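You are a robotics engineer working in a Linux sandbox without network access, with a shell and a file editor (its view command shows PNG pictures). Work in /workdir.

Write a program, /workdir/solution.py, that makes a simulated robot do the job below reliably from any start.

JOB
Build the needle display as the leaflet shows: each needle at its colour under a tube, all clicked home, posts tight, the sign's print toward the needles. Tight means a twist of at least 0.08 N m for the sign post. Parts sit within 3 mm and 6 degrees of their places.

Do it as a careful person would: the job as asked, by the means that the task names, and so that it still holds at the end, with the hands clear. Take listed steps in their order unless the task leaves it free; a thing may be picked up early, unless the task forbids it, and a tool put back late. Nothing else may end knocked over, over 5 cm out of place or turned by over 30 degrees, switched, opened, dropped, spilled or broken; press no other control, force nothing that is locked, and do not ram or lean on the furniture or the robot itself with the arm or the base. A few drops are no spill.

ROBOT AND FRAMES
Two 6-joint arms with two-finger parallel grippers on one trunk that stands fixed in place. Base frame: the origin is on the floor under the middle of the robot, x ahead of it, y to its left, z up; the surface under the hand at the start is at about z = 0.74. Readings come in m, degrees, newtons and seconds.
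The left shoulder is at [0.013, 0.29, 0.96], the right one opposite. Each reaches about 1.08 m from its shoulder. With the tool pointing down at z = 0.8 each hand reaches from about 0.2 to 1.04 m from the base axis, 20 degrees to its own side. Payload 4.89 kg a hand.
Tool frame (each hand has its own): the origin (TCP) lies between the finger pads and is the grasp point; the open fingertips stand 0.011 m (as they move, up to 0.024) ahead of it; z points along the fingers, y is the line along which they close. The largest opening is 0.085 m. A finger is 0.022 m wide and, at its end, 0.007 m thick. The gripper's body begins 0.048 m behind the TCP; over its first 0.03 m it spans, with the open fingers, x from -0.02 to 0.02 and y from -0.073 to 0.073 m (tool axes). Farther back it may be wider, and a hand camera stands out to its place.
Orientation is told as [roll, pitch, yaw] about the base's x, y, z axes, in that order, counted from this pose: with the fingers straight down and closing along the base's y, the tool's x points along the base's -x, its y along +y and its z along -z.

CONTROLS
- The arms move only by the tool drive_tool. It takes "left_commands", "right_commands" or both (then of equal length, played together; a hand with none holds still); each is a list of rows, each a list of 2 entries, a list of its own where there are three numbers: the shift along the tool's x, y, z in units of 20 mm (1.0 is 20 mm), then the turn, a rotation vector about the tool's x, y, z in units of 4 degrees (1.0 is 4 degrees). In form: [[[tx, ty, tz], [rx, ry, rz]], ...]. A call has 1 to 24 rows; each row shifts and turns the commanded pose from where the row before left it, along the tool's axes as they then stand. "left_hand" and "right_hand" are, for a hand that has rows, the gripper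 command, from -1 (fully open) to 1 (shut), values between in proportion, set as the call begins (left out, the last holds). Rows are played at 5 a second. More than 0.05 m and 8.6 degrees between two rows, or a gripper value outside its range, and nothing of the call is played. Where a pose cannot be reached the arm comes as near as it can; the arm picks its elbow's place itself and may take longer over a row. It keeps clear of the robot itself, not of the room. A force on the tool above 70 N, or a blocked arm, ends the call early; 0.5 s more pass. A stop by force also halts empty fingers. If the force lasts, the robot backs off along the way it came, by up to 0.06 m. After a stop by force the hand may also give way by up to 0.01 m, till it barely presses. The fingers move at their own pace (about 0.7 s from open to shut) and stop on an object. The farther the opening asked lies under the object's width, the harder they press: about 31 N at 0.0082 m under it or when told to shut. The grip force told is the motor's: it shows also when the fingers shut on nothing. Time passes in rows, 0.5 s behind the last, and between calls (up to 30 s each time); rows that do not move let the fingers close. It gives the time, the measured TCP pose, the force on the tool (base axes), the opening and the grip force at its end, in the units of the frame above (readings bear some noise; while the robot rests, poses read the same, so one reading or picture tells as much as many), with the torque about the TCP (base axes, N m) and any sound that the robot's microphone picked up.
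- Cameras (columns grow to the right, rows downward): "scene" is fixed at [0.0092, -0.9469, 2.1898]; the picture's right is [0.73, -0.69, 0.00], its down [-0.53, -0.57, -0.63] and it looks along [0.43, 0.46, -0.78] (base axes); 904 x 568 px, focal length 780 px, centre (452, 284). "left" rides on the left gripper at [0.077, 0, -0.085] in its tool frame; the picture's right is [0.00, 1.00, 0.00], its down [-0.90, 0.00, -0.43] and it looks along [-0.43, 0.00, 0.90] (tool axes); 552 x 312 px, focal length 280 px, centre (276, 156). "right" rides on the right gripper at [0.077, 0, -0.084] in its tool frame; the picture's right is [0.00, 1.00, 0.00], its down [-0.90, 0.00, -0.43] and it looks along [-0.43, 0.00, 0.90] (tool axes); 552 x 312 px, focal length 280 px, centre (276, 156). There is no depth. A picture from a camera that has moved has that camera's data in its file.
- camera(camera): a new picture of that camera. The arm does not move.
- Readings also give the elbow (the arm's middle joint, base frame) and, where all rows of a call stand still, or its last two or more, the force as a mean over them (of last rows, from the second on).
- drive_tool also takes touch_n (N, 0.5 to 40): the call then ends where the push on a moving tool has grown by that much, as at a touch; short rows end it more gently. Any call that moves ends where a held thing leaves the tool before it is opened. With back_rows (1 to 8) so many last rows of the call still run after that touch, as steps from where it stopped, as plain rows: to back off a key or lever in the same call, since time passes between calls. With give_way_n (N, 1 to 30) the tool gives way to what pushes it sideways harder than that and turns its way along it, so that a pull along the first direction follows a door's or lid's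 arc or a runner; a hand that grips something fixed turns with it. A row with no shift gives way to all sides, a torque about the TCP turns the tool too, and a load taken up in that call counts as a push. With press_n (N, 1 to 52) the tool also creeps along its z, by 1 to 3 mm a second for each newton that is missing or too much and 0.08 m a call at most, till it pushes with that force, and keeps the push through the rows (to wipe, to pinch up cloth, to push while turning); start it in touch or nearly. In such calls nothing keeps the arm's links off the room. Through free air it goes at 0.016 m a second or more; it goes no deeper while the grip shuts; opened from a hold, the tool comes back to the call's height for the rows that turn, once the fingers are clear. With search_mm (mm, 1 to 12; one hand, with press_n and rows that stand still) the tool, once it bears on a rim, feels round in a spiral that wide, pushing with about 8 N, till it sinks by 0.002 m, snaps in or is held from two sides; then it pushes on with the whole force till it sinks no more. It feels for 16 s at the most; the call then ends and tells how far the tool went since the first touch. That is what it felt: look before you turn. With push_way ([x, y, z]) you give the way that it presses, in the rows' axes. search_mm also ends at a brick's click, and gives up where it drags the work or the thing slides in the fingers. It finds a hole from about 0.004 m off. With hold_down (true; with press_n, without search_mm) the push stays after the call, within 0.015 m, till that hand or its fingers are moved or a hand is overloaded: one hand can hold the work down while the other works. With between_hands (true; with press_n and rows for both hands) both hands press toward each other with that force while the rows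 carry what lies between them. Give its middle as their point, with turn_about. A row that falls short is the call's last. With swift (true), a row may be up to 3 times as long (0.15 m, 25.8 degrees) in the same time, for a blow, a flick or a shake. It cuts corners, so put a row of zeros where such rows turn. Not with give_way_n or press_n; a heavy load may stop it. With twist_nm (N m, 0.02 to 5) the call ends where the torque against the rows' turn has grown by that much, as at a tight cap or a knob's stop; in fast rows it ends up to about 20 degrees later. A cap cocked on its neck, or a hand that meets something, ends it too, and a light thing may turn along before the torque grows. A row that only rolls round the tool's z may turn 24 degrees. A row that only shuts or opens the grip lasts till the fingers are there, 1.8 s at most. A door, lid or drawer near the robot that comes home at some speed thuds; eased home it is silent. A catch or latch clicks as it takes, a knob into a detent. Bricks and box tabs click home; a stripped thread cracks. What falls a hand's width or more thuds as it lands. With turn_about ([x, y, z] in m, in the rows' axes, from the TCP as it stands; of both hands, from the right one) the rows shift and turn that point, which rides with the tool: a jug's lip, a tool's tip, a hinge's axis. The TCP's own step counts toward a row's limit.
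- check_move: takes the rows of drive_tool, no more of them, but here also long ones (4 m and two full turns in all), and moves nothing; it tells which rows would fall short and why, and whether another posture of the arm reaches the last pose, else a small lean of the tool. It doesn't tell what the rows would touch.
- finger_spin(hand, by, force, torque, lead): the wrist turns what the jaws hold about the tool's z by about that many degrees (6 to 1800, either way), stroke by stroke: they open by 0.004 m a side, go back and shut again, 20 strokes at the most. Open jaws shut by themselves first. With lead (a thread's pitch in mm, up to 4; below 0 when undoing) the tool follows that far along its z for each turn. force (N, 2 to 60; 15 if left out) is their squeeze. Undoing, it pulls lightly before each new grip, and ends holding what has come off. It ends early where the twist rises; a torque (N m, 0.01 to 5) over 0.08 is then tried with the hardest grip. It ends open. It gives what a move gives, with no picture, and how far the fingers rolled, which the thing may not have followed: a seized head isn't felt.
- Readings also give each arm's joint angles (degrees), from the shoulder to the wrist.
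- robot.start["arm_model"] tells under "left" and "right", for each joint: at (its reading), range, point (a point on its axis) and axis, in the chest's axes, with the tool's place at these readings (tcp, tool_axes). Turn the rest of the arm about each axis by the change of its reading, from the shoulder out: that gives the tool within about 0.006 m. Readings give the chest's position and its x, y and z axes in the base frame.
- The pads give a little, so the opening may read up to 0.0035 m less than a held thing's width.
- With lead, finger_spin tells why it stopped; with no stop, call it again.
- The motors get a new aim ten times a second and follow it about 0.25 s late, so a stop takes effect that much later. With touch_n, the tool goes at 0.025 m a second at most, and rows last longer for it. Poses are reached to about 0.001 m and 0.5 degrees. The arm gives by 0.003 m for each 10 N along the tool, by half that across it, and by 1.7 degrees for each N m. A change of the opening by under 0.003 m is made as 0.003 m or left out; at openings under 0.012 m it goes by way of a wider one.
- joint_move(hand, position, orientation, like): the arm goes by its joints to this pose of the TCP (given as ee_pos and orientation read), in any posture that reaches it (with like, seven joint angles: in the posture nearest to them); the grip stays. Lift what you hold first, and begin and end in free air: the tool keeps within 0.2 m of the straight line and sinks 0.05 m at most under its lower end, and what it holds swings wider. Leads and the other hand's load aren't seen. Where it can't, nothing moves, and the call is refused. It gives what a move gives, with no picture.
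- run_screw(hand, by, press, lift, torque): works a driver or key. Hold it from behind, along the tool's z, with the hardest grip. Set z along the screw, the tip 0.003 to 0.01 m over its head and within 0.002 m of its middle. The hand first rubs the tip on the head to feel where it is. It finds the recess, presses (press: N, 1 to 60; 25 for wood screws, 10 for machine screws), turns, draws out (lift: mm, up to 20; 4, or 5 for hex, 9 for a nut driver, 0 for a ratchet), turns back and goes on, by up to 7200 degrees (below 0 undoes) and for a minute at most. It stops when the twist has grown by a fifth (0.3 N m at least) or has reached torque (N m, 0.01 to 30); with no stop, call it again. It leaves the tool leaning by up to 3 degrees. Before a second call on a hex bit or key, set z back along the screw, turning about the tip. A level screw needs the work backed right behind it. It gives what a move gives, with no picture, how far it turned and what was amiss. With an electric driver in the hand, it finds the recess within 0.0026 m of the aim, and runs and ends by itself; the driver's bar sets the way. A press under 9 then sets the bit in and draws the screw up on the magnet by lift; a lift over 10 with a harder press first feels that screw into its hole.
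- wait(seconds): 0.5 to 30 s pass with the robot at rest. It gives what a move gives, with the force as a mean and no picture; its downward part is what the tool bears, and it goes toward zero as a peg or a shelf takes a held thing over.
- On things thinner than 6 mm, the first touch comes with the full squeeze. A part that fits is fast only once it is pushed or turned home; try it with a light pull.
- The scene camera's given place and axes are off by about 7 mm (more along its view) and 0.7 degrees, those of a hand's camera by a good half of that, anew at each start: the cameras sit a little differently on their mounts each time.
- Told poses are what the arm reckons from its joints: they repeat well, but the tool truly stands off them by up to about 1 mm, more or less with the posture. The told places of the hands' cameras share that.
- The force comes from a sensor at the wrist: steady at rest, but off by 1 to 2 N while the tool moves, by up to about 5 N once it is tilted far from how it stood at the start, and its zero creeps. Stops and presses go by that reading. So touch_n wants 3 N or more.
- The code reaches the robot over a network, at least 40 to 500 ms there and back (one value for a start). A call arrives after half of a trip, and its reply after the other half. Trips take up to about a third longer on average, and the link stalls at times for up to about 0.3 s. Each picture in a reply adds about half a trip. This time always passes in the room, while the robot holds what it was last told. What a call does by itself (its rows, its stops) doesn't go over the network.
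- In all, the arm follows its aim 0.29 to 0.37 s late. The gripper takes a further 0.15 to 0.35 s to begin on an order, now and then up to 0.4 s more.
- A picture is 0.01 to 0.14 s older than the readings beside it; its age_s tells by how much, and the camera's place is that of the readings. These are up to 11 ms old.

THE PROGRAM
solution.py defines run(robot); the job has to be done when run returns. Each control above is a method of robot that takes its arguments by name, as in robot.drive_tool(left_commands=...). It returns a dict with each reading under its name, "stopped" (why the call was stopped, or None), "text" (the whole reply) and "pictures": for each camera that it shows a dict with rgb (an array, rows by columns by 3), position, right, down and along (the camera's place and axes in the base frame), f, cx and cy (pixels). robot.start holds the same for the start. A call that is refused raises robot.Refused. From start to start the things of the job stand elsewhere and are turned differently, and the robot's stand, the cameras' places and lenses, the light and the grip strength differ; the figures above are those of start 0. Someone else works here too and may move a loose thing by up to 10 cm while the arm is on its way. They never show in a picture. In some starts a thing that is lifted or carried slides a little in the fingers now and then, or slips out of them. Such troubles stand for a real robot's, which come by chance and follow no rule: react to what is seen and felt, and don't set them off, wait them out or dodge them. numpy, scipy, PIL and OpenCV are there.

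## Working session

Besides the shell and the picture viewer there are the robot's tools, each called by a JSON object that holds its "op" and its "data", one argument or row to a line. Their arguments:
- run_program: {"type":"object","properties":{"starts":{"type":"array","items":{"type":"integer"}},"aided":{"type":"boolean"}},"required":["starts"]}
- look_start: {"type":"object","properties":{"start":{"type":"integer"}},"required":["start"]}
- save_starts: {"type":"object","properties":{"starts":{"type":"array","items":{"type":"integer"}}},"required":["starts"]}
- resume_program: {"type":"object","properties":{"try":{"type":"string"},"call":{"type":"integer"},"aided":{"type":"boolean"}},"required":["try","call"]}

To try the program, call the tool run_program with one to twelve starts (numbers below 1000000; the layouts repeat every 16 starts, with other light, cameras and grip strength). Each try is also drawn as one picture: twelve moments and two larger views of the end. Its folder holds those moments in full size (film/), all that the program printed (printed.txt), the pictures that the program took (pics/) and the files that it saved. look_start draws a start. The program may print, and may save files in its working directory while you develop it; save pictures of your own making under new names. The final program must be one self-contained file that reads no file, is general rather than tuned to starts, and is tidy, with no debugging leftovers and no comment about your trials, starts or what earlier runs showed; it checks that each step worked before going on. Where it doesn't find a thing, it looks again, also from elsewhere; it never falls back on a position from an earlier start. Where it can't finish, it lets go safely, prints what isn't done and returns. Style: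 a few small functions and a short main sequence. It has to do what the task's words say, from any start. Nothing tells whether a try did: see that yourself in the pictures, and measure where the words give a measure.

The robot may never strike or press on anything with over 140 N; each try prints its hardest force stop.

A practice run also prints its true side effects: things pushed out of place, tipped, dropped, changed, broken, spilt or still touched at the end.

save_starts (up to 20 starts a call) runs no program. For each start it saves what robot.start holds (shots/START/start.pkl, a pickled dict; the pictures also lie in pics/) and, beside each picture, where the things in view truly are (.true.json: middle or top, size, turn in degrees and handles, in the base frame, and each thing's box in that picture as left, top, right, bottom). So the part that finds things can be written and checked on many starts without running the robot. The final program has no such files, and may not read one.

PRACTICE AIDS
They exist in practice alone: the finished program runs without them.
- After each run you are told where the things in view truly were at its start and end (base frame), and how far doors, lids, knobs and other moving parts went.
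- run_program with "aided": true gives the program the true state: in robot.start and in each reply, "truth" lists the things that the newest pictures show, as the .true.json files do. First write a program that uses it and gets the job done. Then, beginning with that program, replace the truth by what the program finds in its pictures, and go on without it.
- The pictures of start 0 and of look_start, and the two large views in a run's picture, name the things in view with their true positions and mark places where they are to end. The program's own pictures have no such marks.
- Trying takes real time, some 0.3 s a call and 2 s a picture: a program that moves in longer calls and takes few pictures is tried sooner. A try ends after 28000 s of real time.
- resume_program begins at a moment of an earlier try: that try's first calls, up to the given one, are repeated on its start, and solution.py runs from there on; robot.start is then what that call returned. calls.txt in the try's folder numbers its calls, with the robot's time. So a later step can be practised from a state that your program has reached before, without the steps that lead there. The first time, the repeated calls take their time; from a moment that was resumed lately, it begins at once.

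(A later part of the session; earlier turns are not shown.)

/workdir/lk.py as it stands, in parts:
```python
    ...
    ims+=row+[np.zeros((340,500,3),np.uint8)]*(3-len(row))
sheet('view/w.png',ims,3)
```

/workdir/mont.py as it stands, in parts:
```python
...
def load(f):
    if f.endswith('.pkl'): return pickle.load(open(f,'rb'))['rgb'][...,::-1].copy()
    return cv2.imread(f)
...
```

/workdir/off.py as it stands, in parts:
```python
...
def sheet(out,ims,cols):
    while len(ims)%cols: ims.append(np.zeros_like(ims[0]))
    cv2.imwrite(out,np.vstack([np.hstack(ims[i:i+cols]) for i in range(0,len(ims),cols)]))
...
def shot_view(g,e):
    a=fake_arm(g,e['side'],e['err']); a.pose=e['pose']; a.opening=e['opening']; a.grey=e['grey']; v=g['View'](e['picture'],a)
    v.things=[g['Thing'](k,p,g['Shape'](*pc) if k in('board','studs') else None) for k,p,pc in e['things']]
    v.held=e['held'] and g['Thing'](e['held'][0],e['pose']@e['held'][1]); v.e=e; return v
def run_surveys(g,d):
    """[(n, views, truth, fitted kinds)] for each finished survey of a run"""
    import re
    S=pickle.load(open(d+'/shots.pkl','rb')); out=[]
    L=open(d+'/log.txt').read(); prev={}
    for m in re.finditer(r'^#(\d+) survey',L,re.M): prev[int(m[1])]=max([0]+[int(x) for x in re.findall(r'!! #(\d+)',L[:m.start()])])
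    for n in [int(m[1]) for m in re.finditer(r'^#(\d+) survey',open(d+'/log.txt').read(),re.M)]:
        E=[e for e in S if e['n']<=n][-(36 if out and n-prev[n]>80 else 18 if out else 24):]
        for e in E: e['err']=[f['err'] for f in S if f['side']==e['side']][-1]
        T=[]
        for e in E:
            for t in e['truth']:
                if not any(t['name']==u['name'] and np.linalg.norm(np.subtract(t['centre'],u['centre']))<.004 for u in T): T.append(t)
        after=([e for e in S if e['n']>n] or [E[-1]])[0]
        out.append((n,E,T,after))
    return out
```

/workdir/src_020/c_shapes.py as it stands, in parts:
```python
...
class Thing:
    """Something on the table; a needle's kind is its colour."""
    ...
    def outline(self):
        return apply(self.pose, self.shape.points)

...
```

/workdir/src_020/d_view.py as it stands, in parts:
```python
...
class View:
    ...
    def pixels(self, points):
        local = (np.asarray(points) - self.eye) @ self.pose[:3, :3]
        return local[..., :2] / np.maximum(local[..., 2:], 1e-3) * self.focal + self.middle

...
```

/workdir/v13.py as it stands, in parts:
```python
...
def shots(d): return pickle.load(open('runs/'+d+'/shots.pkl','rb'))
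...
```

{"op": "run_program", "data": {
  "starts": [97,100,101,102,105,106,107,109],
  "aided": true
}}

```text
start 97: the program ran to its end; ended at 1751 s after 639 calls; force stops 0; side effects: none; picture: runs/023_start97/film.png
truly, at the start (base frame, m): header sign middle [0.62, -0.054, 0.757], turned 92.0 degrees; white sample needle middle [0.903, 0.409, 0.779], turned -92.0 degrees; pink sample needle middle [0.846, 0.389, 0.779], turned -92.0 degrees; yellow sample needle middle [0.902, 0.364, 0.779], turned -92.0 degrees; green sample needle middle [0.85, 0.479, 0.779], turned -92.0 degrees; blue sample needle middle [0.845, 0.344, 0.779], turned -92.0 degrees; purple sample needle middle [0.848, 0.434, 0.779], turned -92.0 degrees; orange sample needle middle [0.905, 0.454, 0.779], turned -92.0 degrees; cover tube middle [0.695, -0.157, 0.764], turned -112.0 degrees; cover tube middle [0.702, -0.222, 0.789], turned -80.0 degrees; cover tube middle [0.748, -0.322, 0.764], turned 170.0 degrees; cover tube middle [0.754, -0.429, 0.752], turned 158.0 degrees; cover tube middle [0.799, -0.167, 0.759], turned 128.0 degrees; cover tube middle [0.816, -0.218, 0.759], turned 143.0 degrees; cover tube middle [0.793, -0.305, 0.764], turned 164.0 degrees; sign post middle [0.864, -0.171, 0.805], turned -80.0 degrees
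truly, at the end (base frame, m): header sign middle [0.877, 0.05, 0.876], turned -90.0 degrees; white sample needle middle [0.836, 0.176, 0.799], turned -125.0 degrees; pink sample needle middle [0.836, 0.134, 0.799], turned -126.0 degrees; yellow sample needle middle [0.835, 0.092, 0.799], turned -126.0 degrees; green sample needle middle [0.835, 0.05, 0.799], turned -124.0 degrees; blue sample needle middle [0.835, 0.008, 0.799], turned -110.0 degrees; purple sample needle middle [0.835, -0.034, 0.799], turned 172.0 degrees; orange sample needle middle [0.835, -0.076, 0.799], turned -99.0 degrees; cover tube middle [0.835, -0.034, 0.802], turned -102.0 degrees; cover tube middle [0.836, 0.176, 0.802], turned -45.0 degrees; cover tube middle [0.835, 0.008, 0.802], turned -120.0 degrees; cover tube middle [0.836, 0.134, 0.802], turned -121.0 degrees; cover tube middle [0.835, -0.076, 0.802], turned 150.0 degrees; cover tube middle [0.835, 0.092, 0.802], turned -32.0 degrees; cover tube middle [0.835, 0.05, 0.802], turned -78.0 degrees; sign post middle [0.876, -0.108, 0.815], turned -84.0 degrees
cpu 201 rss 353

start 100: the program ran to its end; ended at 1452 s after 630 calls; force stops 0; side effects: none; picture: runs/023_start100/film.png
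truly, at the start (base frame, m): header sign middle [0.67, -0.058, 0.757], turned -103.0 degrees; white sample needle middle [0.807, 0.288, 0.779], turned -55.0 degrees; pink sample needle middle [0.774, 0.238, 0.779], turned -55.0 degrees; yellow sample needle middle [0.833, 0.251, 0.779], turned -55.0 degrees; green sample needle middle [0.723, 0.312, 0.779], turned -55.0 degrees; blue sample needle middle [0.8, 0.201, 0.779], turned -55.0 degrees; purple sample needle middle [0.748, 0.275, 0.779], turned -55.0 degrees; orange sample needle middle [0.782, 0.325, 0.779], turned -55.0 degrees; cover tube middle [0.779, -0.283, 0.752], turned 112.0 degrees; cover tube middle [0.757, -0.385, 0.764], turned -18.0 degrees; cover tube middle [0.726, -0.432, 0.789], turned -96.0 degrees; cover tube middle [0.7, -0.523, 0.752], turned -33.0 degrees; cover tube middle [0.833, -0.346, 0.752], turned 3.0 degrees; cover tube middle [0.828, -0.442, 0.752], turned -16.0 degrees; cover tube middle [0.871, -0.425, 0.752], turned 25.0 degrees; sign post middle [0.924, -0.282, 0.805], turned -73.0 degrees
truly, at the end (base frame, m): header sign middle [0.877, -0.05, 0.876], turned -89.0 degrees; white sample needle middle [0.833, 0.075, 0.799], turned -71.0 degrees; pink sample needle middle [0.834, 0.033, 0.799], turned -72.0 degrees; yellow sample needle middle [0.834, -0.009, 0.799], turned -38.0 degrees; green sample needle middle [0.835, -0.051, 0.799], turned -87.0 degrees; blue sample needle middle [0.835, -0.093, 0.799], turned -53.0 degrees; purple sample needle middle [0.836, -0.135, 0.799], turned -53.0 degrees; orange sample needle middle [0.837, -0.177, 0.799], turned -69.0 degrees; cover tube middle [0.834, 0.033, 0.802], turned -104.0 degrees; cover tube middle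 [0.835, -0.093, 0.802], turned -88.0 degrees; cover tube middle [0.833, 0.075, 0.802], turned -49.0 degrees; cover tube middle [0.834, -0.009, 0.802], turned -116.0 degrees; cover tube middle [0.836, -0.135, 0.802], turned -149.0 degrees; cover tube middle [0.837, -0.177, 0.802], turned 180.0 degrees; cover tube middle [0.835, -0.051, 0.802], turned -31.0 degrees; sign post middle [0.875, 0.108, 0.815], turned -40.0 degrees
cpu 221 rss 347

start 101: the program ran to its end; ended at 1527 s after 648 calls; force stops 0; side effects: none; picture: runs/023_start101/film.png
truly, at the start (base frame, m): header sign middle [0.668, 0.134, 0.757], turned -75.0 degrees; white sample needle middle [0.898, 0.334, 0.779], turned -61.0 degrees; pink sample needle middle [0.86, 0.287, 0.779], turned -61.0 degrees; yellow sample needle middle [0.92, 0.295, 0.779], turned -61.0 degrees; green sample needle middle [0.817, 0.366, 0.779], turned -61.0 degrees; blue sample needle middle [0.882, 0.248, 0.779], turned -61.0 degrees; purple sample needle middle [0.838, 0.327, 0.779], turned -61.0 degrees; orange sample needle middle [0.876, 0.373, 0.779], turned -61.0 degrees; cover tube middle [0.744, -0.202, 0.752], turned 75.0 degrees; cover tube middle [0.64, -0.269, 0.752], turned -1.0 degrees; cover tube middle [0.655, -0.325, 0.752], turned 106.0 degrees; cover tube middle [0.654, -0.383, 0.752], turned -163.0 degrees; cover tube middle [0.755, -0.163, 0.752], turned 49.0 degrees; cover tube middle [0.818, -0.342, 0.789], turned -99.0 degrees; cover tube middle [0.79, -0.387, 0.764], turned -27.0 degrees; sign post middle [0.915, -0.307, 0.805], turned -102.0 degrees
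truly, at the end (base frame, m): header sign middle [0.876, 0.0, 0.876], turned -91.0 degrees; white sample needle middle [0.835, 0.126, 0.799], turned -83.0 degrees; pink sample needle middle [0.834, 0.084, 0.799], turned -82.0 degrees; yellow sample needle middle [0.834, 0.042, 0.799], turned -42.0 degrees; green sample needle middle [0.833, 0.0, 0.799], turned -80.0 degrees; blue sample needle middle [0.833, -0.042, 0.799], turned -57.0 degrees; purple sample needle middle [0.832, -0.084, 0.799], turned -55.0 degrees; orange sample needle middle [0.832, -0.126, 0.799], turned -97.0 degrees; cover tube middle [0.833, 0.0, 0.802], turned 91.0 degrees; cover tube middle [0.832, -0.084, 0.802], turned -123.0 degrees; cover tube middle [0.834, 0.042, 0.802], turned -143.0 degrees; cover tube middle [0.834, 0.084, 0.802], turned -125.0 degrees; cover tube middle [0.833, -0.042, 0.802], turned -95.0 degrees; cover tube middle [0.835, 0.126, 0.802], turned -76.0 degrees; cover tube middle [0.832, -0.126, 0.802], turned 175.0 degrees; sign post middle [0.877, 0.157, 0.815], turned -71.0 degrees
Setback: the green tube did not go into its seat.
Setback: a part slipped out of the fingers.
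cpu 173 rss 356

start 102: the program ran to its end; ended at 2017 s after 880 calls; force stops 0; side effects: none; picture: runs/023_start102/film.png
truly, at the start (base frame, m): header sign middle [0.669, 0.02, 0.757], turned 90.0 degrees; white sample needle middle [0.836, 0.267, 0.779], turned -104.0 degrees; pink sample needle middle [0.776, 0.259, 0.779], turned -104.0 degrees; yellow sample needle middle [0.825, 0.224, 0.779], turned -104.0 degrees; green sample needle middle [0.798, 0.347, 0.779], turned -104.0 degrees; blue sample needle middle [0.765, 0.216, 0.779], turned -104.0 degrees; purple sample needle middle [0.787, 0.303, 0.779], turned -104.0 degrees; orange sample needle middle [0.847, 0.311, 0.779], turned -104.0 degrees; cover tube middle [0.792, -0.27, 0.752], turned -135.0 degrees; cover tube middle [0.694, -0.363, 0.752], turned -169.0 degrees; cover tube middle [0.666, -0.421, 0.752], turned 144.0 degrees; cover tube middle [0.745, -0.536, 0.752], turned -126.0 degrees; cover tube middle [0.881, -0.354, 0.752], turned 170.0 degrees; cover tube middle [0.81, -0.401, 0.789], turned -95.0 degrees; cover tube middle [0.857, -0.472, 0.752], turned -19.0 degrees; sign post middle [0.931, -0.296, 0.805], turned -94.0 degrees
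truly, at the end (base frame, m): header sign middle [0.877, -0.05, 0.876], turned -90.0 degrees; white sample needle middle [0.834, 0.076, 0.799], turned 43.0 degrees; pink sample needle middle [0.834, 0.034, 0.799], turned -123.0 degrees; yellow sample needle middle [0.834, -0.008, 0.799], turned -121.0 degrees; green sample needle middle [0.835, -0.05, 0.799], turned -137.0 degrees; blue sample needle middle [0.835, -0.092, 0.799], turned -137.0 degrees; purple sample needle middle [0.835, -0.134, 0.799], turned 0.0 degrees; orange sample needle middle [0.835, -0.176, 0.799], turned -119.0 degrees; cover tube middle [0.835, -0.092, 0.802], turned -104.0 degrees; cover tube middle [0.834, -0.008, 0.802], turned -102.0 degrees; cover tube middle [0.834, 0.034, 0.802], turned -117.0 degrees; cover tube middle [0.835, -0.05, 0.802], turned 38.0 degrees; cover tube middle [0.835, -0.176, 0.802], turned -26.0 degrees; cover tube middle [0.834, 0.076, 0.802], turned -49.0 degrees; cover tube middle [0.835, -0.134, 0.802], turned -168.0 degrees; sign post middle [0.876, 0.108, 0.815], turned -72.0 degrees
Setback: a part slipped out of the fingers.
Setback: a part slipped out of the fingers.
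Setback: no part for the purple needle is to be seen, or to be got at.
Setback: a part is not where it was.
Setback: a part slipped out of the fingers.
cpu 297 rss 406

start 105: the program ran to its end; ended at 1891 s after 879 calls; force stops 0; side effects: sd tube on the floor; picture: runs/023_start105/film.png
truly, at the start (base frame, m): header sign middle [0.642, 0.091, 0.757], turned 85.0 degrees; white sample needle middle [0.768, 0.383, 0.779], turned -95.0 degrees; pink sample needle middle [0.71, 0.365, 0.779], turned -95.0 degrees; yellow sample needle middle [0.764, 0.338, 0.779], turned -95.0 degrees; green sample needle middle [0.718, 0.455, 0.779], turned -95.0 degrees; blue sample needle middle [0.707, 0.32, 0.779], turned -95.0 degrees; purple sample needle middle [0.714, 0.41, 0.779], turned -95.0 degrees; orange sample needle middle [0.772, 0.427, 0.779], turned -95.0 degrees; cover tube middle [0.72, -0.119, 0.752], turned -84.0 degrees; cover tube middle [0.756, -0.293, 0.789], turned -60.0 degrees; cover tube middle [0.778, -0.332, 0.789], turned -60.0 degrees; cover tube middle [0.668, -0.307, 0.752], turned 79.0 degrees; cover tube middle [0.817, -0.168, 0.752], turned 4.0 degrees; cover tube middle [0.872, -0.261, 0.76], turned 108.0 degrees; cover tube middle [0.824, -0.357, 0.764], turned 8.0 degrees; sign post middle [0.89, -0.189, 0.805], turned -60.0 degrees
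truly, at the end (base frame, m): header sign middle [0.642, 0.091, 0.757], turned 85.0 degrees; white sample needle middle [0.835, 0.176, 0.799], turned -126.0 degrees; pink sample needle middle [0.835, 0.134, 0.799], turned -125.0 degrees; yellow sample needle middle [0.835, 0.092, 0.799], turned -119.0 degrees; green sample needle middle [0.835, 0.05, 0.799], turned -124.0 degrees; blue sample needle middle [0.835, 0.008, 0.799], turned -120.0 degrees; purple sample needle middle [0.835, -0.034, 0.799], turned 173.0 degrees; orange sample needle middle [0.835, -0.076, 0.799], turned -106.0 degrees; cover tube middle [0.835, 0.092, 0.802], turned -119.0 degrees; cover tube middle [0.835, 0.176, 0.802], turned -15.0 degrees; cover tube middle [0.835, 0.134, 0.802], turned 5.0 degrees; cover tube middle [0.517, -0.246, 0.012], turned 178.0 degrees; cover tube middle [0.835, -0.034, 0.802], turned -90.0 degrees; cover tube middle [0.835, 0.05, 0.802], turned -150.0 degrees; cover tube middle [0.835, 0.008, 0.802], turned -60.0 degrees; sign post middle [0.89, -0.189, 0.805], turned -60.0 degrees
Setback: a part slipped out of the fingers.
Setback: no part for the orange tube is to be seen, or to be got at.
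Setback: no part for the orange tube is to be seen, or to be got at.
Setback: no part for the orange tube is to be seen, or to be got at.
Setback: no part for the orange tube is to be seen, or to be got at.
Setback: no part for the orange tube is to be seen, or to be got at.
Setback: no part for the orange tube is to be seen, or to be got at.
Setback: no part for the orange tube is to be seen, or to be got at.
Not done: orange tube, left post, right post, sign, left post tight, right post tight
cpu 285 rss 603

start 106: the program ran to its end; ended at 3209 s after 1503 calls; force stops 0; side effects: none; picture: runs/023_start106/film.png
truly, at the start (base frame, m): header sign middle [0.703, -0.005, 0.757], turned -90.0 degrees; white sample needle middle [0.851, 0.227, 0.779], turned -87.0 degrees; pink sample needle middle [0.796, 0.202, 0.779], turned -87.0 degrees; yellow sample needle middle [0.853, 0.182, 0.779], turned -87.0 degrees; green sample needle middle [0.792, 0.292, 0.779], turned -87.0 degrees; blue sample needle middle [0.798, 0.157, 0.779], turned -87.0 degrees; purple sample needle middle [0.794, 0.247, 0.779], turned -87.0 degrees; orange sample needle middle [0.849, 0.272, 0.779], turned -87.0 degrees; cover tube middle [0.658, -0.31, 0.752], turned 31.0 degrees; cover tube middle [0.68, -0.375, 0.752], turned 177.0 degrees; cover tube middle [0.675, -0.471, 0.752], turned 159.0 degrees; cover tube middle [0.733, -0.553, 0.752], turned 177.0 degrees; cover tube middle [0.793, -0.335, 0.764], turned -83.0 degrees; cover tube middle [0.788, -0.415, 0.789], turned -90.0 degrees; cover tube middle [0.804, -0.488, 0.764], turned 121.0 degrees; sign post middle [0.931, -0.365, 0.805], turned -112.0 degrees
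truly, at the end (base frame, m): header sign middle [0.876, -0.099, 0.876], turned -90.0 degrees; white sample needle middle [0.834, 0.026, 0.799], turned -83.0 degrees; pink sample needle middle [0.834, -0.016, 0.799], turned -100.0 degrees; yellow sample needle middle [0.834, -0.058, 0.799], turned -139.0 degrees; green sample needle middle [0.834, -0.1, 0.799], turned -120.0 degrees; blue sample needle middle [0.833, -0.142, 0.799], turned -135.0 degrees; purple sample needle middle [0.833, -0.184, 0.799], turned -116.0 degrees; orange sample needle middle [0.833, -0.226, 0.799], turned -115.0 degrees; cover tube middle [0.833, -0.142, 0.802], turned 133.0 degrees; cover tube middle [0.833, -0.184, 0.802], turned 137.0 degrees; cover tube middle [0.834, -0.058, 0.802], turned -34.0 degrees; cover tube middle [0.834, -0.016, 0.802], turned -105.0 degrees; cover tube middle [0.834, -0.1, 0.802], turned -150.0 degrees; cover tube middle [0.834, 0.026, 0.802], turned -60.0 degrees; cover tube middle [0.833, -0.226, 0.802], turned 103.0 degrees; sign post middle [0.875, -0.258, 0.815], turned -60.0 degrees
Setback: a part slipped out of the fingers.
Setback: a part slipped out of the fingers.
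Setback: the left post did not go into its seat.
Setback: the left post did not go into its seat.
Setback: a part slipped out of the fingers.
Setback: no part for the right post is to be seen, or to be got at.
cpu 352 rss 523

start 107: the program ran to its end; ended at 1680 s after 670 calls; force stops 0; side effects: none; picture: runs/023_start107/film.png
truly, at the start (base frame, m): header sign middle [0.666, 0.026, 0.757], turned -82.0 degrees; white sample needle middle [0.764, 0.311, 0.779], turned -125.0 degrees; pink sample needle middle [0.705, 0.325, 0.779], turned -125.0 degrees; yellow sample needle middle [0.738, 0.274, 0.779], turned -125.0 degrees; green sample needle middle [0.757, 0.398, 0.779], turned -125.0 degrees; blue sample needle middle [0.679, 0.288, 0.779], turned -125.0 degrees; purple sample needle middle [0.731, 0.362, 0.779], turned -125.0 degrees; orange sample needle middle [0.79, 0.348, 0.779], turned -125.0 degrees; cover tube middle [0.806, -0.197, 0.752], turned 42.0 degrees; cover tube middle [0.669, -0.249, 0.752], turned -90.0 degrees; cover tube middle [0.636, -0.348, 0.752], turned -100.0 degrees; cover tube middle [0.738, -0.414, 0.764], turned -1.0 degrees; cover tube middle [0.814, -0.301, 0.789], turned -91.0 degrees; cover tube middle [0.813, -0.346, 0.789], turned -91.0 degrees; cover tube middle [0.813, -0.449, 0.761], turned -54.0 degrees; sign post middle [0.995, -0.288, 0.805], turned -68.0 degrees
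truly, at the end (base frame, m): header sign middle [0.875, 0.001, 0.876], turned -89.0 degrees; white sample needle middle [0.831, 0.127, 0.799], turned -139.0 degrees; pink sample needle middle [0.832, 0.085, 0.799], turned -137.0 degrees; yellow sample needle middle [0.832, 0.043, 0.799], turned -128.0 degrees; green sample needle middle [0.833, 0.001, 0.799], turned -153.0 degrees; blue sample needle middle [0.834, -0.041, 0.799], turned -143.0 degrees; purple sample needle middle [0.835, -0.083, 0.799], turned -167.0 degrees; orange sample needle middle [0.835, -0.125, 0.799], turned 173.0 degrees; cover tube middle [0.835, -0.125, 0.802], turned 91.0 degrees; cover tube middle [0.833, 0.001, 0.802], turned -105.0 degrees; cover tube middle [0.832, 0.043, 0.802], turned -104.0 degrees; cover tube middle [0.835, -0.083, 0.802], turned -95.0 degrees; cover tube middle [0.832, 0.085, 0.802], turned -29.0 degrees; cover tube middle [0.831, 0.127, 0.802], turned 3.0 degrees; cover tube middle [0.834, -0.041, 0.802], turned -132.0 degrees; sign post middle [0.872, 0.16, 0.815], turned -37.0 degrees
Setback: the yellow tube did not go into its seat.
cpu 171 rss 348

start 109: the program ran to its end; ended at 1926 s after 733 calls; force stops 0; side effects: none; picture: runs/023_start109/film.png
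truly, at the start (base frame, m): header sign middle [0.665, 0.033, 0.757], turned -76.0 degrees; white sample needle middle [0.867, 0.371, 0.779], turned -85.0 degrees; pink sample needle middle [0.813, 0.344, 0.779], turned -85.0 degrees; yellow sample needle middle [0.871, 0.326, 0.779], turned -85.0 degrees; green sample needle middle [0.805, 0.434, 0.779], turned -85.0 degrees; blue sample needle middle [0.817, 0.299, 0.779], turned -85.0 degrees; purple sample needle middle [0.809, 0.389, 0.779], turned -85.0 degrees; orange sample needle middle [0.863, 0.416, 0.779], turned -85.0 degrees; cover tube middle [0.627, -0.214, 0.752], turned 125.0 degrees; cover tube middle [0.619, -0.274, 0.752], turned 71.0 degrees; cover tube middle [0.677, -0.298, 0.752], turned -97.0 degrees; cover tube middle [0.711, -0.464, 0.752], turned 140.0 degrees; cover tube middle [0.832, -0.331, 0.789], turned -91.0 degrees; cover tube middle [0.831, -0.376, 0.789], turned -91.0 degrees; cover tube middle [0.83, -0.448, 0.764], turned 82.0 degrees; sign post middle [0.924, -0.303, 0.805], turned -60.0 degrees
truly, at the end (base frame, m): header sign middle [0.876, 0.001, 0.876], turned -90.0 degrees; white sample needle middle [0.835, 0.127, 0.799], turned -98.0 degrees; pink sample needle middle [0.835, 0.085, 0.799], turned -99.0 degrees; yellow sample needle middle [0.835, 0.043, 0.799], turned -116.0 degrees; green sample needle middle [0.835, 0.001, 0.799], turned 91.0 degrees; blue sample needle middle [0.835, -0.041, 0.799], turned -137.0 degrees; purple sample needle middle [0.834, -0.083, 0.799], turned -176.0 degrees; orange sample needle middle [0.834, -0.125, 0.799], turned -100.0 degrees; cover tube middle [0.835, 0.043, 0.802], turned -132.0 degrees; cover tube middle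 [0.835, 0.001, 0.802], turned -118.0 degrees; cover tube middle [0.834, -0.083, 0.802], turned -118.0 degrees; cover tube middle [0.835, -0.041, 0.802], turned 105.0 degrees; cover tube middle [0.835, 0.085, 0.802], turned -31.0 degrees; cover tube middle [0.835, 0.127, 0.802], turned -14.0 degrees; cover tube middle [0.834, -0.125, 0.802], turned -120.0 degrees; sign post middle [0.876, -0.158, 0.815], turned -45.0 degrees
Setback: a part slipped out of the fingers.
Setback: a part is not where it was.
cpu 196 rss 362
```

```bash
cd /workdir; for s in 101 102 105 106 107 109; do echo "== $s"; python3 brief.py runs/023_start$s | grep -B1 -A2 '^!!' | grep -v '^--' | cut -c1-230; grep -h -B1 "('grip', 0) .*gap 0.0" runs/023_start$s/log.txt | cut -c1-60; done
```

```text
== 101
#266 grT R_38 m3.5 c.57[-1,-1,0] h[-0,0,0] t12.2 S?-6.3 P S?-0.9 P 
!! NOT HOME [5.5,1.9,0.3] 
!! #288 insert the green tube did not go into its seat 
!! #293 travel a part slipped out of the fingers 
#333 survey si76 tu66 tu62 tu61 tu60 po74 po68 [811.2,-0.0] 
#337 grT R_45 m6.9 c.59[-2,1,0] h[-2,-7,-2]/11 t5.6 P S?-2.7 P?* H[-0.2,-7.5,-10.1] 
   #289 l t684 ('grip', 0.0245) off [0.0,0.3,-0.1] 0.5deg F 
   #293 r t693 ('grip', 0) off [0.0,0.0,-0.1] 0.1deg F [-0.1
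== 102
#72 puN L|15 m7.2 c.45[-0,-0,0] 
!! #83 pick_up a part slipped out of the fingers 
#128 survey si69 tu69 tu66 tu65 tu59 tu59 tu57 tu54 po79 po76 pu63_[757,304,746] bl33 gr54 ye53 pi52 wh60 [815.1,-51.6] 
#128 blN L|15 m7.3 c.41[-0,0,0] h[-0,0,-0] t10.7 S-5.2* H[-1.2,0.5,-0.5] 
#207 whN L|15 m7.5 c.48[-1,1,0] 
!! #222 travel a part slipped out of the fingers 
#268 survey si69 tu66 tu66 tu65 tu65 tu61 tu60 tu55 po80 po75 wh42_[926,162,746] [814.8,-51.5] 
#268 whN L_52 m4.8 c.45[-0,0,0] h[1,0,1] t12.0 S-6.3* H[-0.3,0.3,-0.3] 
!! #290 choose no part for the purple needle is to be seen, or to be got at 
#336 survey si69 tu68 tu65 tu63 tu61 tu60 tu57 tu54 po77 po77 pu62_[757,305,746] [814.6,-51.7] 
#336 puN L~w54:90 m-3.0 c.72[0,-1,0] t7.9 
#511 puT R_38 m6.9 
!! #517 look_closely a part is not where it was 
#562 survey si70 tu70 tu67 po79 po75 [814.5,-51.7] 
#566 puT R_38 m6.9 c.62[2,-1,0] h[1,-1,2] t13.0 S-6.6* H[-2.4,1.7,0.4] 
#607 orT R_52 m6.3 c.60[1,-2,0] 
!! #619 travel a part slipped out of the fingers 
#664 survey si69 tu67 po77 po76 [814.4,-51.4] 
#668 orT R_52 m6.3 B[3.1,-1.0] c.59[2,-1,0] h[1,-0,-0] t11.1 S-6.6* H[-2.3,1.3,-1.5] 
   #81 l t197 ('grip', 0) off [-0.1,0.0,0.0] 0.1deg F [0.3,0
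   #83 l t200 ('grip', 0) off [0.0,0.1,-0.1] 0.0deg F [0.7,0
--
   #219 l t526 ('grip', 0) off [0.0,0.1,0.0] 0.5deg F [1.7,-
   #222 l t531 ('grip', 0) off [0.0,0.2,-0.1] 0.1deg F [1.4,
--
   #616 r t1424 ('grip', 0) off [0.0,-0.1,-0.1] 0.0deg F [0.
   #619 r t1428 ('grip', 0) off [0.0,0.1,0.3] 0.2deg F [-0.2
== 105
#272 grT R_52 m6.7 c.58[0,1,0] 
!! #287 travel a part slipped out of the fingers 
#331 survey si67 tu71 tu70 tu63 po72 po66 [811.1,50.7] 
#335 grT R~w22:90 m4.5 c.51[-1,1,0] t7.2 
#435 puT R_52 m6.2 c.61[-0,1,0] h[-0,-1,-0] t6.3 P* H[0.3,-0.9,-1.3] 
!! #454 choose no part for the orange tube is to be seen, or to be got at 
#498 survey si67 po72 po70 [811.1,50.6] 
!! #502 choose no part for the orange tube is to be seen, or to be got at 
#588 survey si65 po59 po52 [811.5,50.5] 
!! #593 choose no part for the orange tube is to be seen, or to be got at 
#639 survey si62 po73 po72 [812.9,49.4] 
!! #643 choose no part for the orange tube is to be seen, or to be got at 
#729 survey si58 po47 po42 [812.9,49.9] 
!! #734 choose no part for the orange tube is to be seen, or to be got at 
#780 survey si65 po74 po69 [811.1,50.5] 
!! #784 choose no part for the orange tube is to be seen, or to be got at 
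#870 survey si64 po58 po24_[534,-1,748] [811.3,50.4] 
!! #875 choose no part for the orange tube is to be seen, or to be got at
   #284 r t670 ('grip', 0) off [0.0,0.0,0.0] 0.0deg F [-0.5,
   #287 r t675 ('grip', 0) off [0.1,0.2,-0.2] 0.1deg F [-0.3
== 106
#313 blT R~w22:115 m4.5 c.63[-1,-0,1] 
!! #329 lay_down a part slipped out of the fingers 
#373 survey si63 tu69 tu67 tu66 po78 po77 [811.0,-100.1] 
#377 blT R_52 m6.2 c.65[-1,-0,1] h[-0,-1,-0] t12.8 S-8.2* H[0.9,-0.9,-1.4] 
#438 orT R~w75:90 m4.4 c.67[-1,0,0] 
!! #452 travel a part slipped out of the fingers 
#496 survey si65 tu62 po78 po78 [811.0,-99.8] 
#500 orT R~w22:90 m4.4 c.53[-0,0,0] t7.7 
#548 leP R|15 m7.3 c.69 t13.3 t10.9 t11.0 t10.9 t11.1 t11.2 t10.8 t11.1 t10.8 t11.1 t10.8 t11.1 t11.2 t11.1 t10.6 t11.0 t11.0 t11.1 t10.9 t11.1 t10.9 t11.0 t10.8 t11.2 t10.8 t11.0 t11.1 t10.8 t11.0 t10.7 t11.0 t11.2 t10.8 t11.2 t1
!! NOT HOME [-2.9,3.8,4.3] 
!! #748 insert the left post did not go into its seat t16.2 t16.2 
#797 survey si66 po75 po64_[966,-434,756] [810.8,-100.1] 
#805 leP R|25 m7.3 c.66[-2,0,-0] h[-2,-0,-0] t13.1 t11.0 t10.8 t11.1 t11.1 t10.9 t10.7 t11.2 t10.9 t10.9 t11.2 t10.8 t11.0 t11.1 t10.9 t10.9 t11.2 t11.1 t10.6 t11.0 t10.8 t11.0 t11.0 t10.9 t11.0 t10.9 t10.9 t10.8 t11.1 t11.0 t10.5
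!! NOT HOME [-2.6,4.1,3.1] 
!! #1012 insert the left post did not go into its seat t15.0 t14.8 
#1101 survey si60 po50_[955,-433,760] [810.5,-99.9] 
#1110 leP R~w16:90 m4.6 c.51 t6.8 
#1129 leP R~w16:65 m4.7 c.38 
!! #1141 pick_up a part slipped out of the fingers 
#1185 survey si70 po45_[694,-248,748] [810.6,-99.7] 
#1193 leP R~w16:90 m4.4 c.44 t8.1 
#1220 leP R_52 m6.4 c.33 t12.0 t6.1 H[-0.0,0.2,0.6] stroke lean 0 rows 25 T. T. T. T. T. T. T. T15 T3 
!! #1300 choose no part for the right post is to be seen, or to be got at 
#1346 survey si64 po58_[984,-363,757] [810.1,-99.9] 
#1354 riP R~w16:65 m4.0 c.44[-1,0,0] t7.7 
   #324 r t842 ('grip', 0) off [-0.2,0.0,-0.1] 0.5deg F [-0.
   #329 r t852 ('grip', 0) off [0.0,0.0,0.0] 0.0deg F [0.5,-
--
   #449 r t1155 ('grip', 0) off [0.0,0.2,0.2] 0.4deg F [0.1,
   #452 r t1161 ('grip', 0) off [0.3,-0.2,0.0] 0.1deg F [0.4
--
   #1139 r t2347 ('grip', 0) off [-0.1,0.0,-0.1] 0.5deg F [-
   #1141 r t2350 ('grip', 0) off [0.0,0.0,-0.1] 0.0deg F [-0
== 107
#257 yeT R_38 m7.0 c.58[1,-0,0] h[0,0,-0] t11.5 S-5.1 P S?-2.2 P 
!! NOT HOME [2.5,4.9,-0.7] 
!! #284 insert the yellow tube did not go into its seat t7.6 
#335 survey si74 tu71 tu69 tu64 tu63 tu62 po78 po73 [813.2,-0.4] 
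#339 yeT R|15 m7.2 c.43[-0,0,0] h[0,-1,-0] t6.2 P* H[-0.6,0.1,-1.1] 
== 109
#120 grN L|15 m7.4 c.41[0,-0,0] 
!! #135 travel a part slipped out of the fingers 
#181 survey si77 tu69 tu68 tu68 tu65 tu61 tu59 tu54 po82 po77 gr57_[913,222,746] ye64 pi57 wh58 [813.0,0.9] 
#181 grN L~w12:90 m4.5 c.47[-0,-0,0] t7.0 
#568 riP R|15 m7.5 
!! #577 look_closely a part is not where it was 
#621 survey si74 po75 [812.4,1.1] 
#629 riP R|15 m7.6 c.50[-0,0,-0] h[0,0,1] t13.4 t6.2 H[-0.0,-0.5,0.6] stroke lean 0 rows 25 T. T. T. T. T. T. T. T13 T3 
   #132 l t348 ('grip', 0) off [0.0,0.0,-0.1] 0.0deg F [-0.5
   #135 l t355 ('grip', 0) off [0.0,0.1,0.0] 0.1deg F [-0.2,
```

```bash
cd /workdir && grep -A9 '^#548 choose' runs/023_start106/log.txt | cut -c1-170; grep -B5 -A8 '!! #748 insert' runs/023_start106/log.txt | cut -c1-170;  grep -A9 '^#805 choose' runs/023_start106/log.txt | cut -c1-170; grep -A7 '^#1220 choose' runs/023_start106/log.txt | cut -c1-170; echo; grep -A8 '^#272 choose' runs/023_start105/log.txt | cut -c1-170; sed -n '283,289p' runs/023_start105/calls.txt | cut -c1-300; cat wb.py
```

```text
#548 choose left_post right insert from [907.0,-421.0,802.0] stand lean 15 w 16 merit 7.3
  base moved [0.0,-0.2] yaw -0.11
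  close 0.69 moved [0.9,0.4,0.0] 0.0deg (no truth) 
   #556 r t1406 {'touch_n': 4} off [-0.1,0.4,0.2] 0.4deg F [0.3,0.6,-0.6] T [-0.05,0.03,0.0] gap 25.2 
   #557 r t1407 ('grip', 0) off [0.0,-0.1,0.2] 0.1deg F [0.2,0.6,-0.5] T [-0.08,0.03,0.0] gap 16.1 
  held (no truth)
   #568 r t1426 {'touch_n': 4} off [-0.1,0.0,13.3] 0.1deg F [-0.1,0.2,0.2] T [0.02,-0.07,0.0] gap 16.1 row 8: TOUCH
   #571 r t1430 {'touch_n': 4} off [0.6,-0.1,10.9] 0.3deg F [0.5,0.2,0.6] T [0.04,-0.02,0.0] gap 16.1 row 3: TOUCH
   #577 r t1437 {'touch_n': 4} off [-0.1,-0.1,11.0] 0.4deg F [0.9,0.5,0.1] T [0.01,0.05,0.01] gap 16.1 row 4: TOUCH
   #583 r t1445 {'touch_n': 4} off [0.5,-0.1,10.9] 0.4deg F [0.6,1.0,1.0] T [0.0,0.03,-0.02] gap 16.1 row 3: TOUCH
   #733 r t1631 {'touch_n': 4} off [0.2,0.1,11.2] 0.3deg F [0.7,0.5,0.9] T [-0.03,0.05,0.01] gap 15.6 row 3: TOUCH
   #739 r t1638 {'touch_n': 4} off [0.7,0.5,10.8] 0.2deg F [0.6,0.6,1.3] T [0.03,-0.02,-0.01] gap 15.6 row 3: TOUCH
   #744 r t1645 {'touch_n': 4} off [0.2,0.6,11.1] 0.3deg F [0.8,0.5,1.7] T [0.03,0.03,0.0] gap 15.6 row 3: TOUCH
   #747 r t1648 {'touch_n': 4} off [0.3,0.3,10.7] 0.3deg F [0.6,0.7,-0.1] T [-0.02,0.0,0.0] gap 15.6 row 4: TOUCH
  !! NOT HOME [-2.9,3.8,4.3]
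  !! #748 insert the left post did not go into its seat
  !! #748 fill the left post did not go into its seat
   #749 l t1653 ('grip', 0.0912) off [0.1,0.0,0.1] 0.1deg F [-2.0,0.5,-1.9] T [-0.05,-0.29,-0.01] gap 85.2 
   #754 r t1667 {'touch_n': 3} off [0.0,-0.1,16.2] 0.3deg F [0.6,0.4,0.4] T [-0.03,-0.08,0.0] gap 15.6 row 12: TOUCH
   #755 r t1668 {'touch_n': 3} off [-0.3,-0.0,16.2] 0.3deg F [0.9,0.8,-0.2] T [-0.1,-0.07,-0.03] gap 15.6 row 3: TOUCH
   #756 r t1669 ('grip', 0.0216) off [-0.1,0.1,-0.1] 0.5deg F [0.0,0.7,-1.0] T [-0.06,-0.03,-0.01] gap 21.6 
   #758 r t1673 ('grip', 0.0852) off [0.0,0.0,0.2] 0.0deg F [1.2,1.0,-1.2] T [-0.11,0.13,-0.02] gap 85.2 
   #777 l t1705 ('grip', 0.0852) off [0.0,-0.1,0.1] 0.0deg F [-0.6,0.9,-1.4] T [-0.1,-0.09,-0.02] gap 85.2 
#797 survey si66 po75 po64_[966,-434,756] [810.8,-100.1]
#805 choose left_post right insert from [928.0,-366.0,802.0] stand lean 25 w 16 merit 7.3
  base moved [-2.3,-0.3] yaw -0.11
  close 0.66 moved [0.9,0.6,0.0] 0.0deg err [-2,0,-0] tilt 0/0 
   #819 r t1810 {'touch_n': 4} off [-0.7,-0.4,-0.5] 0.3deg F [1.2,0.9,-1.7] T [-0.05,0.07,-0.04] gap 24.4 
   #820 r t1812 ('grip', 0) off [-0.1,0.0,0.1] 0.0deg F [1.2,0.7,-1.7] T [-0.05,0.06,-0.03] gap 15.6 
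  held err [-2,-0,-0] tilt 0/0
   #832 r t1831 {'touch_n': 4} off [-0.2,-0.5,13.1] 0.1deg F [2.0,1.1,0.7] T [0.01,0.14,-0.01] gap 15.6 row 8: TOUCH
   #838 r t1838 {'touch_n': 4} off [-0.1,0.5,11.0] 0.3deg F [1.8,0.9,-0.7] T [0.02,0.14,-0.01] gap 15.6 row 4: TOUCH
   #842 r t1843 {'touch_n': 4} off [-0.3,-0.2,10.8] 0.2deg F [0.8,1.5,0.8] T [-0.03,0.01,-0.06] gap 15.6 row 3: TOUCH
   #848 r t1851 {'touch_n': 4} off [0.2,0.3,11.1] 0.3deg F [0.9,0.7,-0.3] T [0.0,0.09,-0.02] gap 15.6 row 3: TOUCH
#1220 choose left_post right insert from [795.0,-574.0,748.0] lie lean 52 w 16 merit 6.4
  base moved [0.1,0.2] yaw -0.06
  close 0.33 moved [1.1,0.1,0.0] 0.3deg (no truth) 
   #1231 r t2560 {'touch_n': 4} off [0.1,0.0,0.4] 0.2deg F [0.4,-0.9,4.3] T [-0.2,-0.25,-0.01] gap 24.4 
   #1232 r t2562 ('grip', 0) off [0.0,-0.1,0.2] 0.6deg F [-0.3,-0.6,4.9] T [-0.19,-0.3,-0.07] gap 15.6 
  held (no truth)
   #1243 r t2582 {'touch_n': 4} off [0.2,0.4,12.0] 0.3deg F [0.0,2.8,-2.7] T [-0.44,-0.28,-0.08] gap 15.6 row 8: TOUCH
   #1249 r t2590 {'touch_n': 4} off [0.4,0.4,6.1] 0.2deg F [3.6,5.1,-9.7] T [-0.44,-0.31,-0.07] gap 15.6 row 4: TOUCH

#272 choose green_tube right insert from [662.0,-338.0,752.0] lie lean 52 w 24 merit 6.7
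  base moved [-0.2,-0.2] yaw 0.23
  close 0.58 moved [-0.3,-0.3,0.0] 0.5deg err [0,1,0] tilt 90/90 
   #283 r t669 {'touch_n': 4} off [-0.3,-0.2,0.7] 0.4deg F [-0.6,0.0,0.8] T [-0.11,-0.05,-0.06] gap 33.5 
   #284 r t670 ('grip', 0) off [0.0,0.0,0.0] 0.0deg F [-0.5,0.3,0.5] T [-0.12,-0.04,-0.06] gap 24.8 
   #287 r t675 ('grip', 0) off [0.1,0.2,-0.2] 0.1deg F [-0.3,0.1,0.2] T [-0.08,-0.03,-0.06] gap 0.0  heard: thud
   #287 r t675 ('grip', None) off [-132.1,-321.7,-23.6] 155.6deg F [-0.3,0.1,0.2] T [-0.08,-0.03,-0.06] gap 0.0  heard: thud
  !! #287 travel a part slipped out of the fingers
  !! #287 insert a part slipped out of the fingers
283 668.7 s drive_tool
284 670.1 s drive_tool
285 671.9 s drive_tool
286 674.0 s drive_tool
287 675.0 s drive_tool
288 676.4 s drive_tool
289 677.4 s drive_tool
from off import *
G=globals(); load_src(G)
import sys,time
np.set_printoptions(precision=3,suppress=True,linewidth=170)
def load_bench(f,s):
    class Rb: start=pickle.load(open(f'shots/{s%16}/start.pkl','rb'))
    b=Bench(Rb); F,L,P,b.base,b.bare,b.fitted=pickle.load(open(f,'rb'))
    b.fixtures=[Thing(k,p,Shape(*pc) if k in('board','studs') else None) for k,p,pc in F]; b.loose=[Thing(*t) for t in L]; b.pegs=[Thing(*t) for t in P]
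    return b
def why(arm,pose,opening,things):
    a=arm.joints(pose)
    if a is None: return 'unreach'
    tool,links=arm.skeleton(a); hand=hand_spheres(opening); links=np.vstack([np.linspace(*links[:2],6),links[2:]])
    S=np.concatenate([np.c_[apply(tool,hand[:,:3]),hand[:,3]],np.c_[links,np.full(len(links),.062)]])
    o=[((t.distance(S[:,:3])-S[:,3]).min(),t.kind,(t.distance(S[:,:3])-S[:,3]).argmin()) for t in things]+[((S[:,2]-TABLE-S[:,3]).min(),'table',(S[:,2]-S[:,3]).argmin())]
    return ' '.join('%s %.0f %s'%(k,1000*d,hand[i].round(3).tolist() if i<len(hand) else 'link%d'%(i-len(hand))) for d,k,i in sorted(o)[:3])
```

```bash
cd /workdir && export OMP_NUM_THREADS=1 && cat > t19.py <<'E'
from wb import *
ims=[]
for a in sys.argv[2:]:
    d,n=a.split(':'); S=[e for e in pickle.load(open('runs/'+d+'/shots.pkl','rb')) if e['n']>=int(n) and (sys.argv[1]!='held' or e['held'])]
    e=S[0]; v=shot_view(G,e); k=1.5; im=cv2.resize(e['picture']['rgb'][...,::-1],None,fx=k,fy=k,interpolation=cv2.INTER_CUBIC)
    if e['held']:
        t=Thing(e['held'][0],e['pose']@e['held'][1])
        for u in v.pixels(t.outline[::7]): cv2.circle(im,(int(k*(u[0]+.5)),int(k*(u[1]+.5))),1,(0,255,0),-1)
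    cv2.putText(im,'%s #%d'%(d,e['n']),(4,14),0,.5,(0,255,255)); ims.append(im)
sheet('view/w.png',ims,2)
E
python3 t19.py held 023_start106:548 023_start106:805 023_start106:1220 023_start100:500; python3 - <<'E'
from PIL import Image
E
ls runs/023_start106/film
```

```text
00_0s.png
01_57s.png
02_174s.png
03_275s.png
04_428s.png
05_831s.png
06_1040s.png
07_1420s.png
08_1759s.png
09_2165s.png
10_2957s.png
11_3209s.png
```

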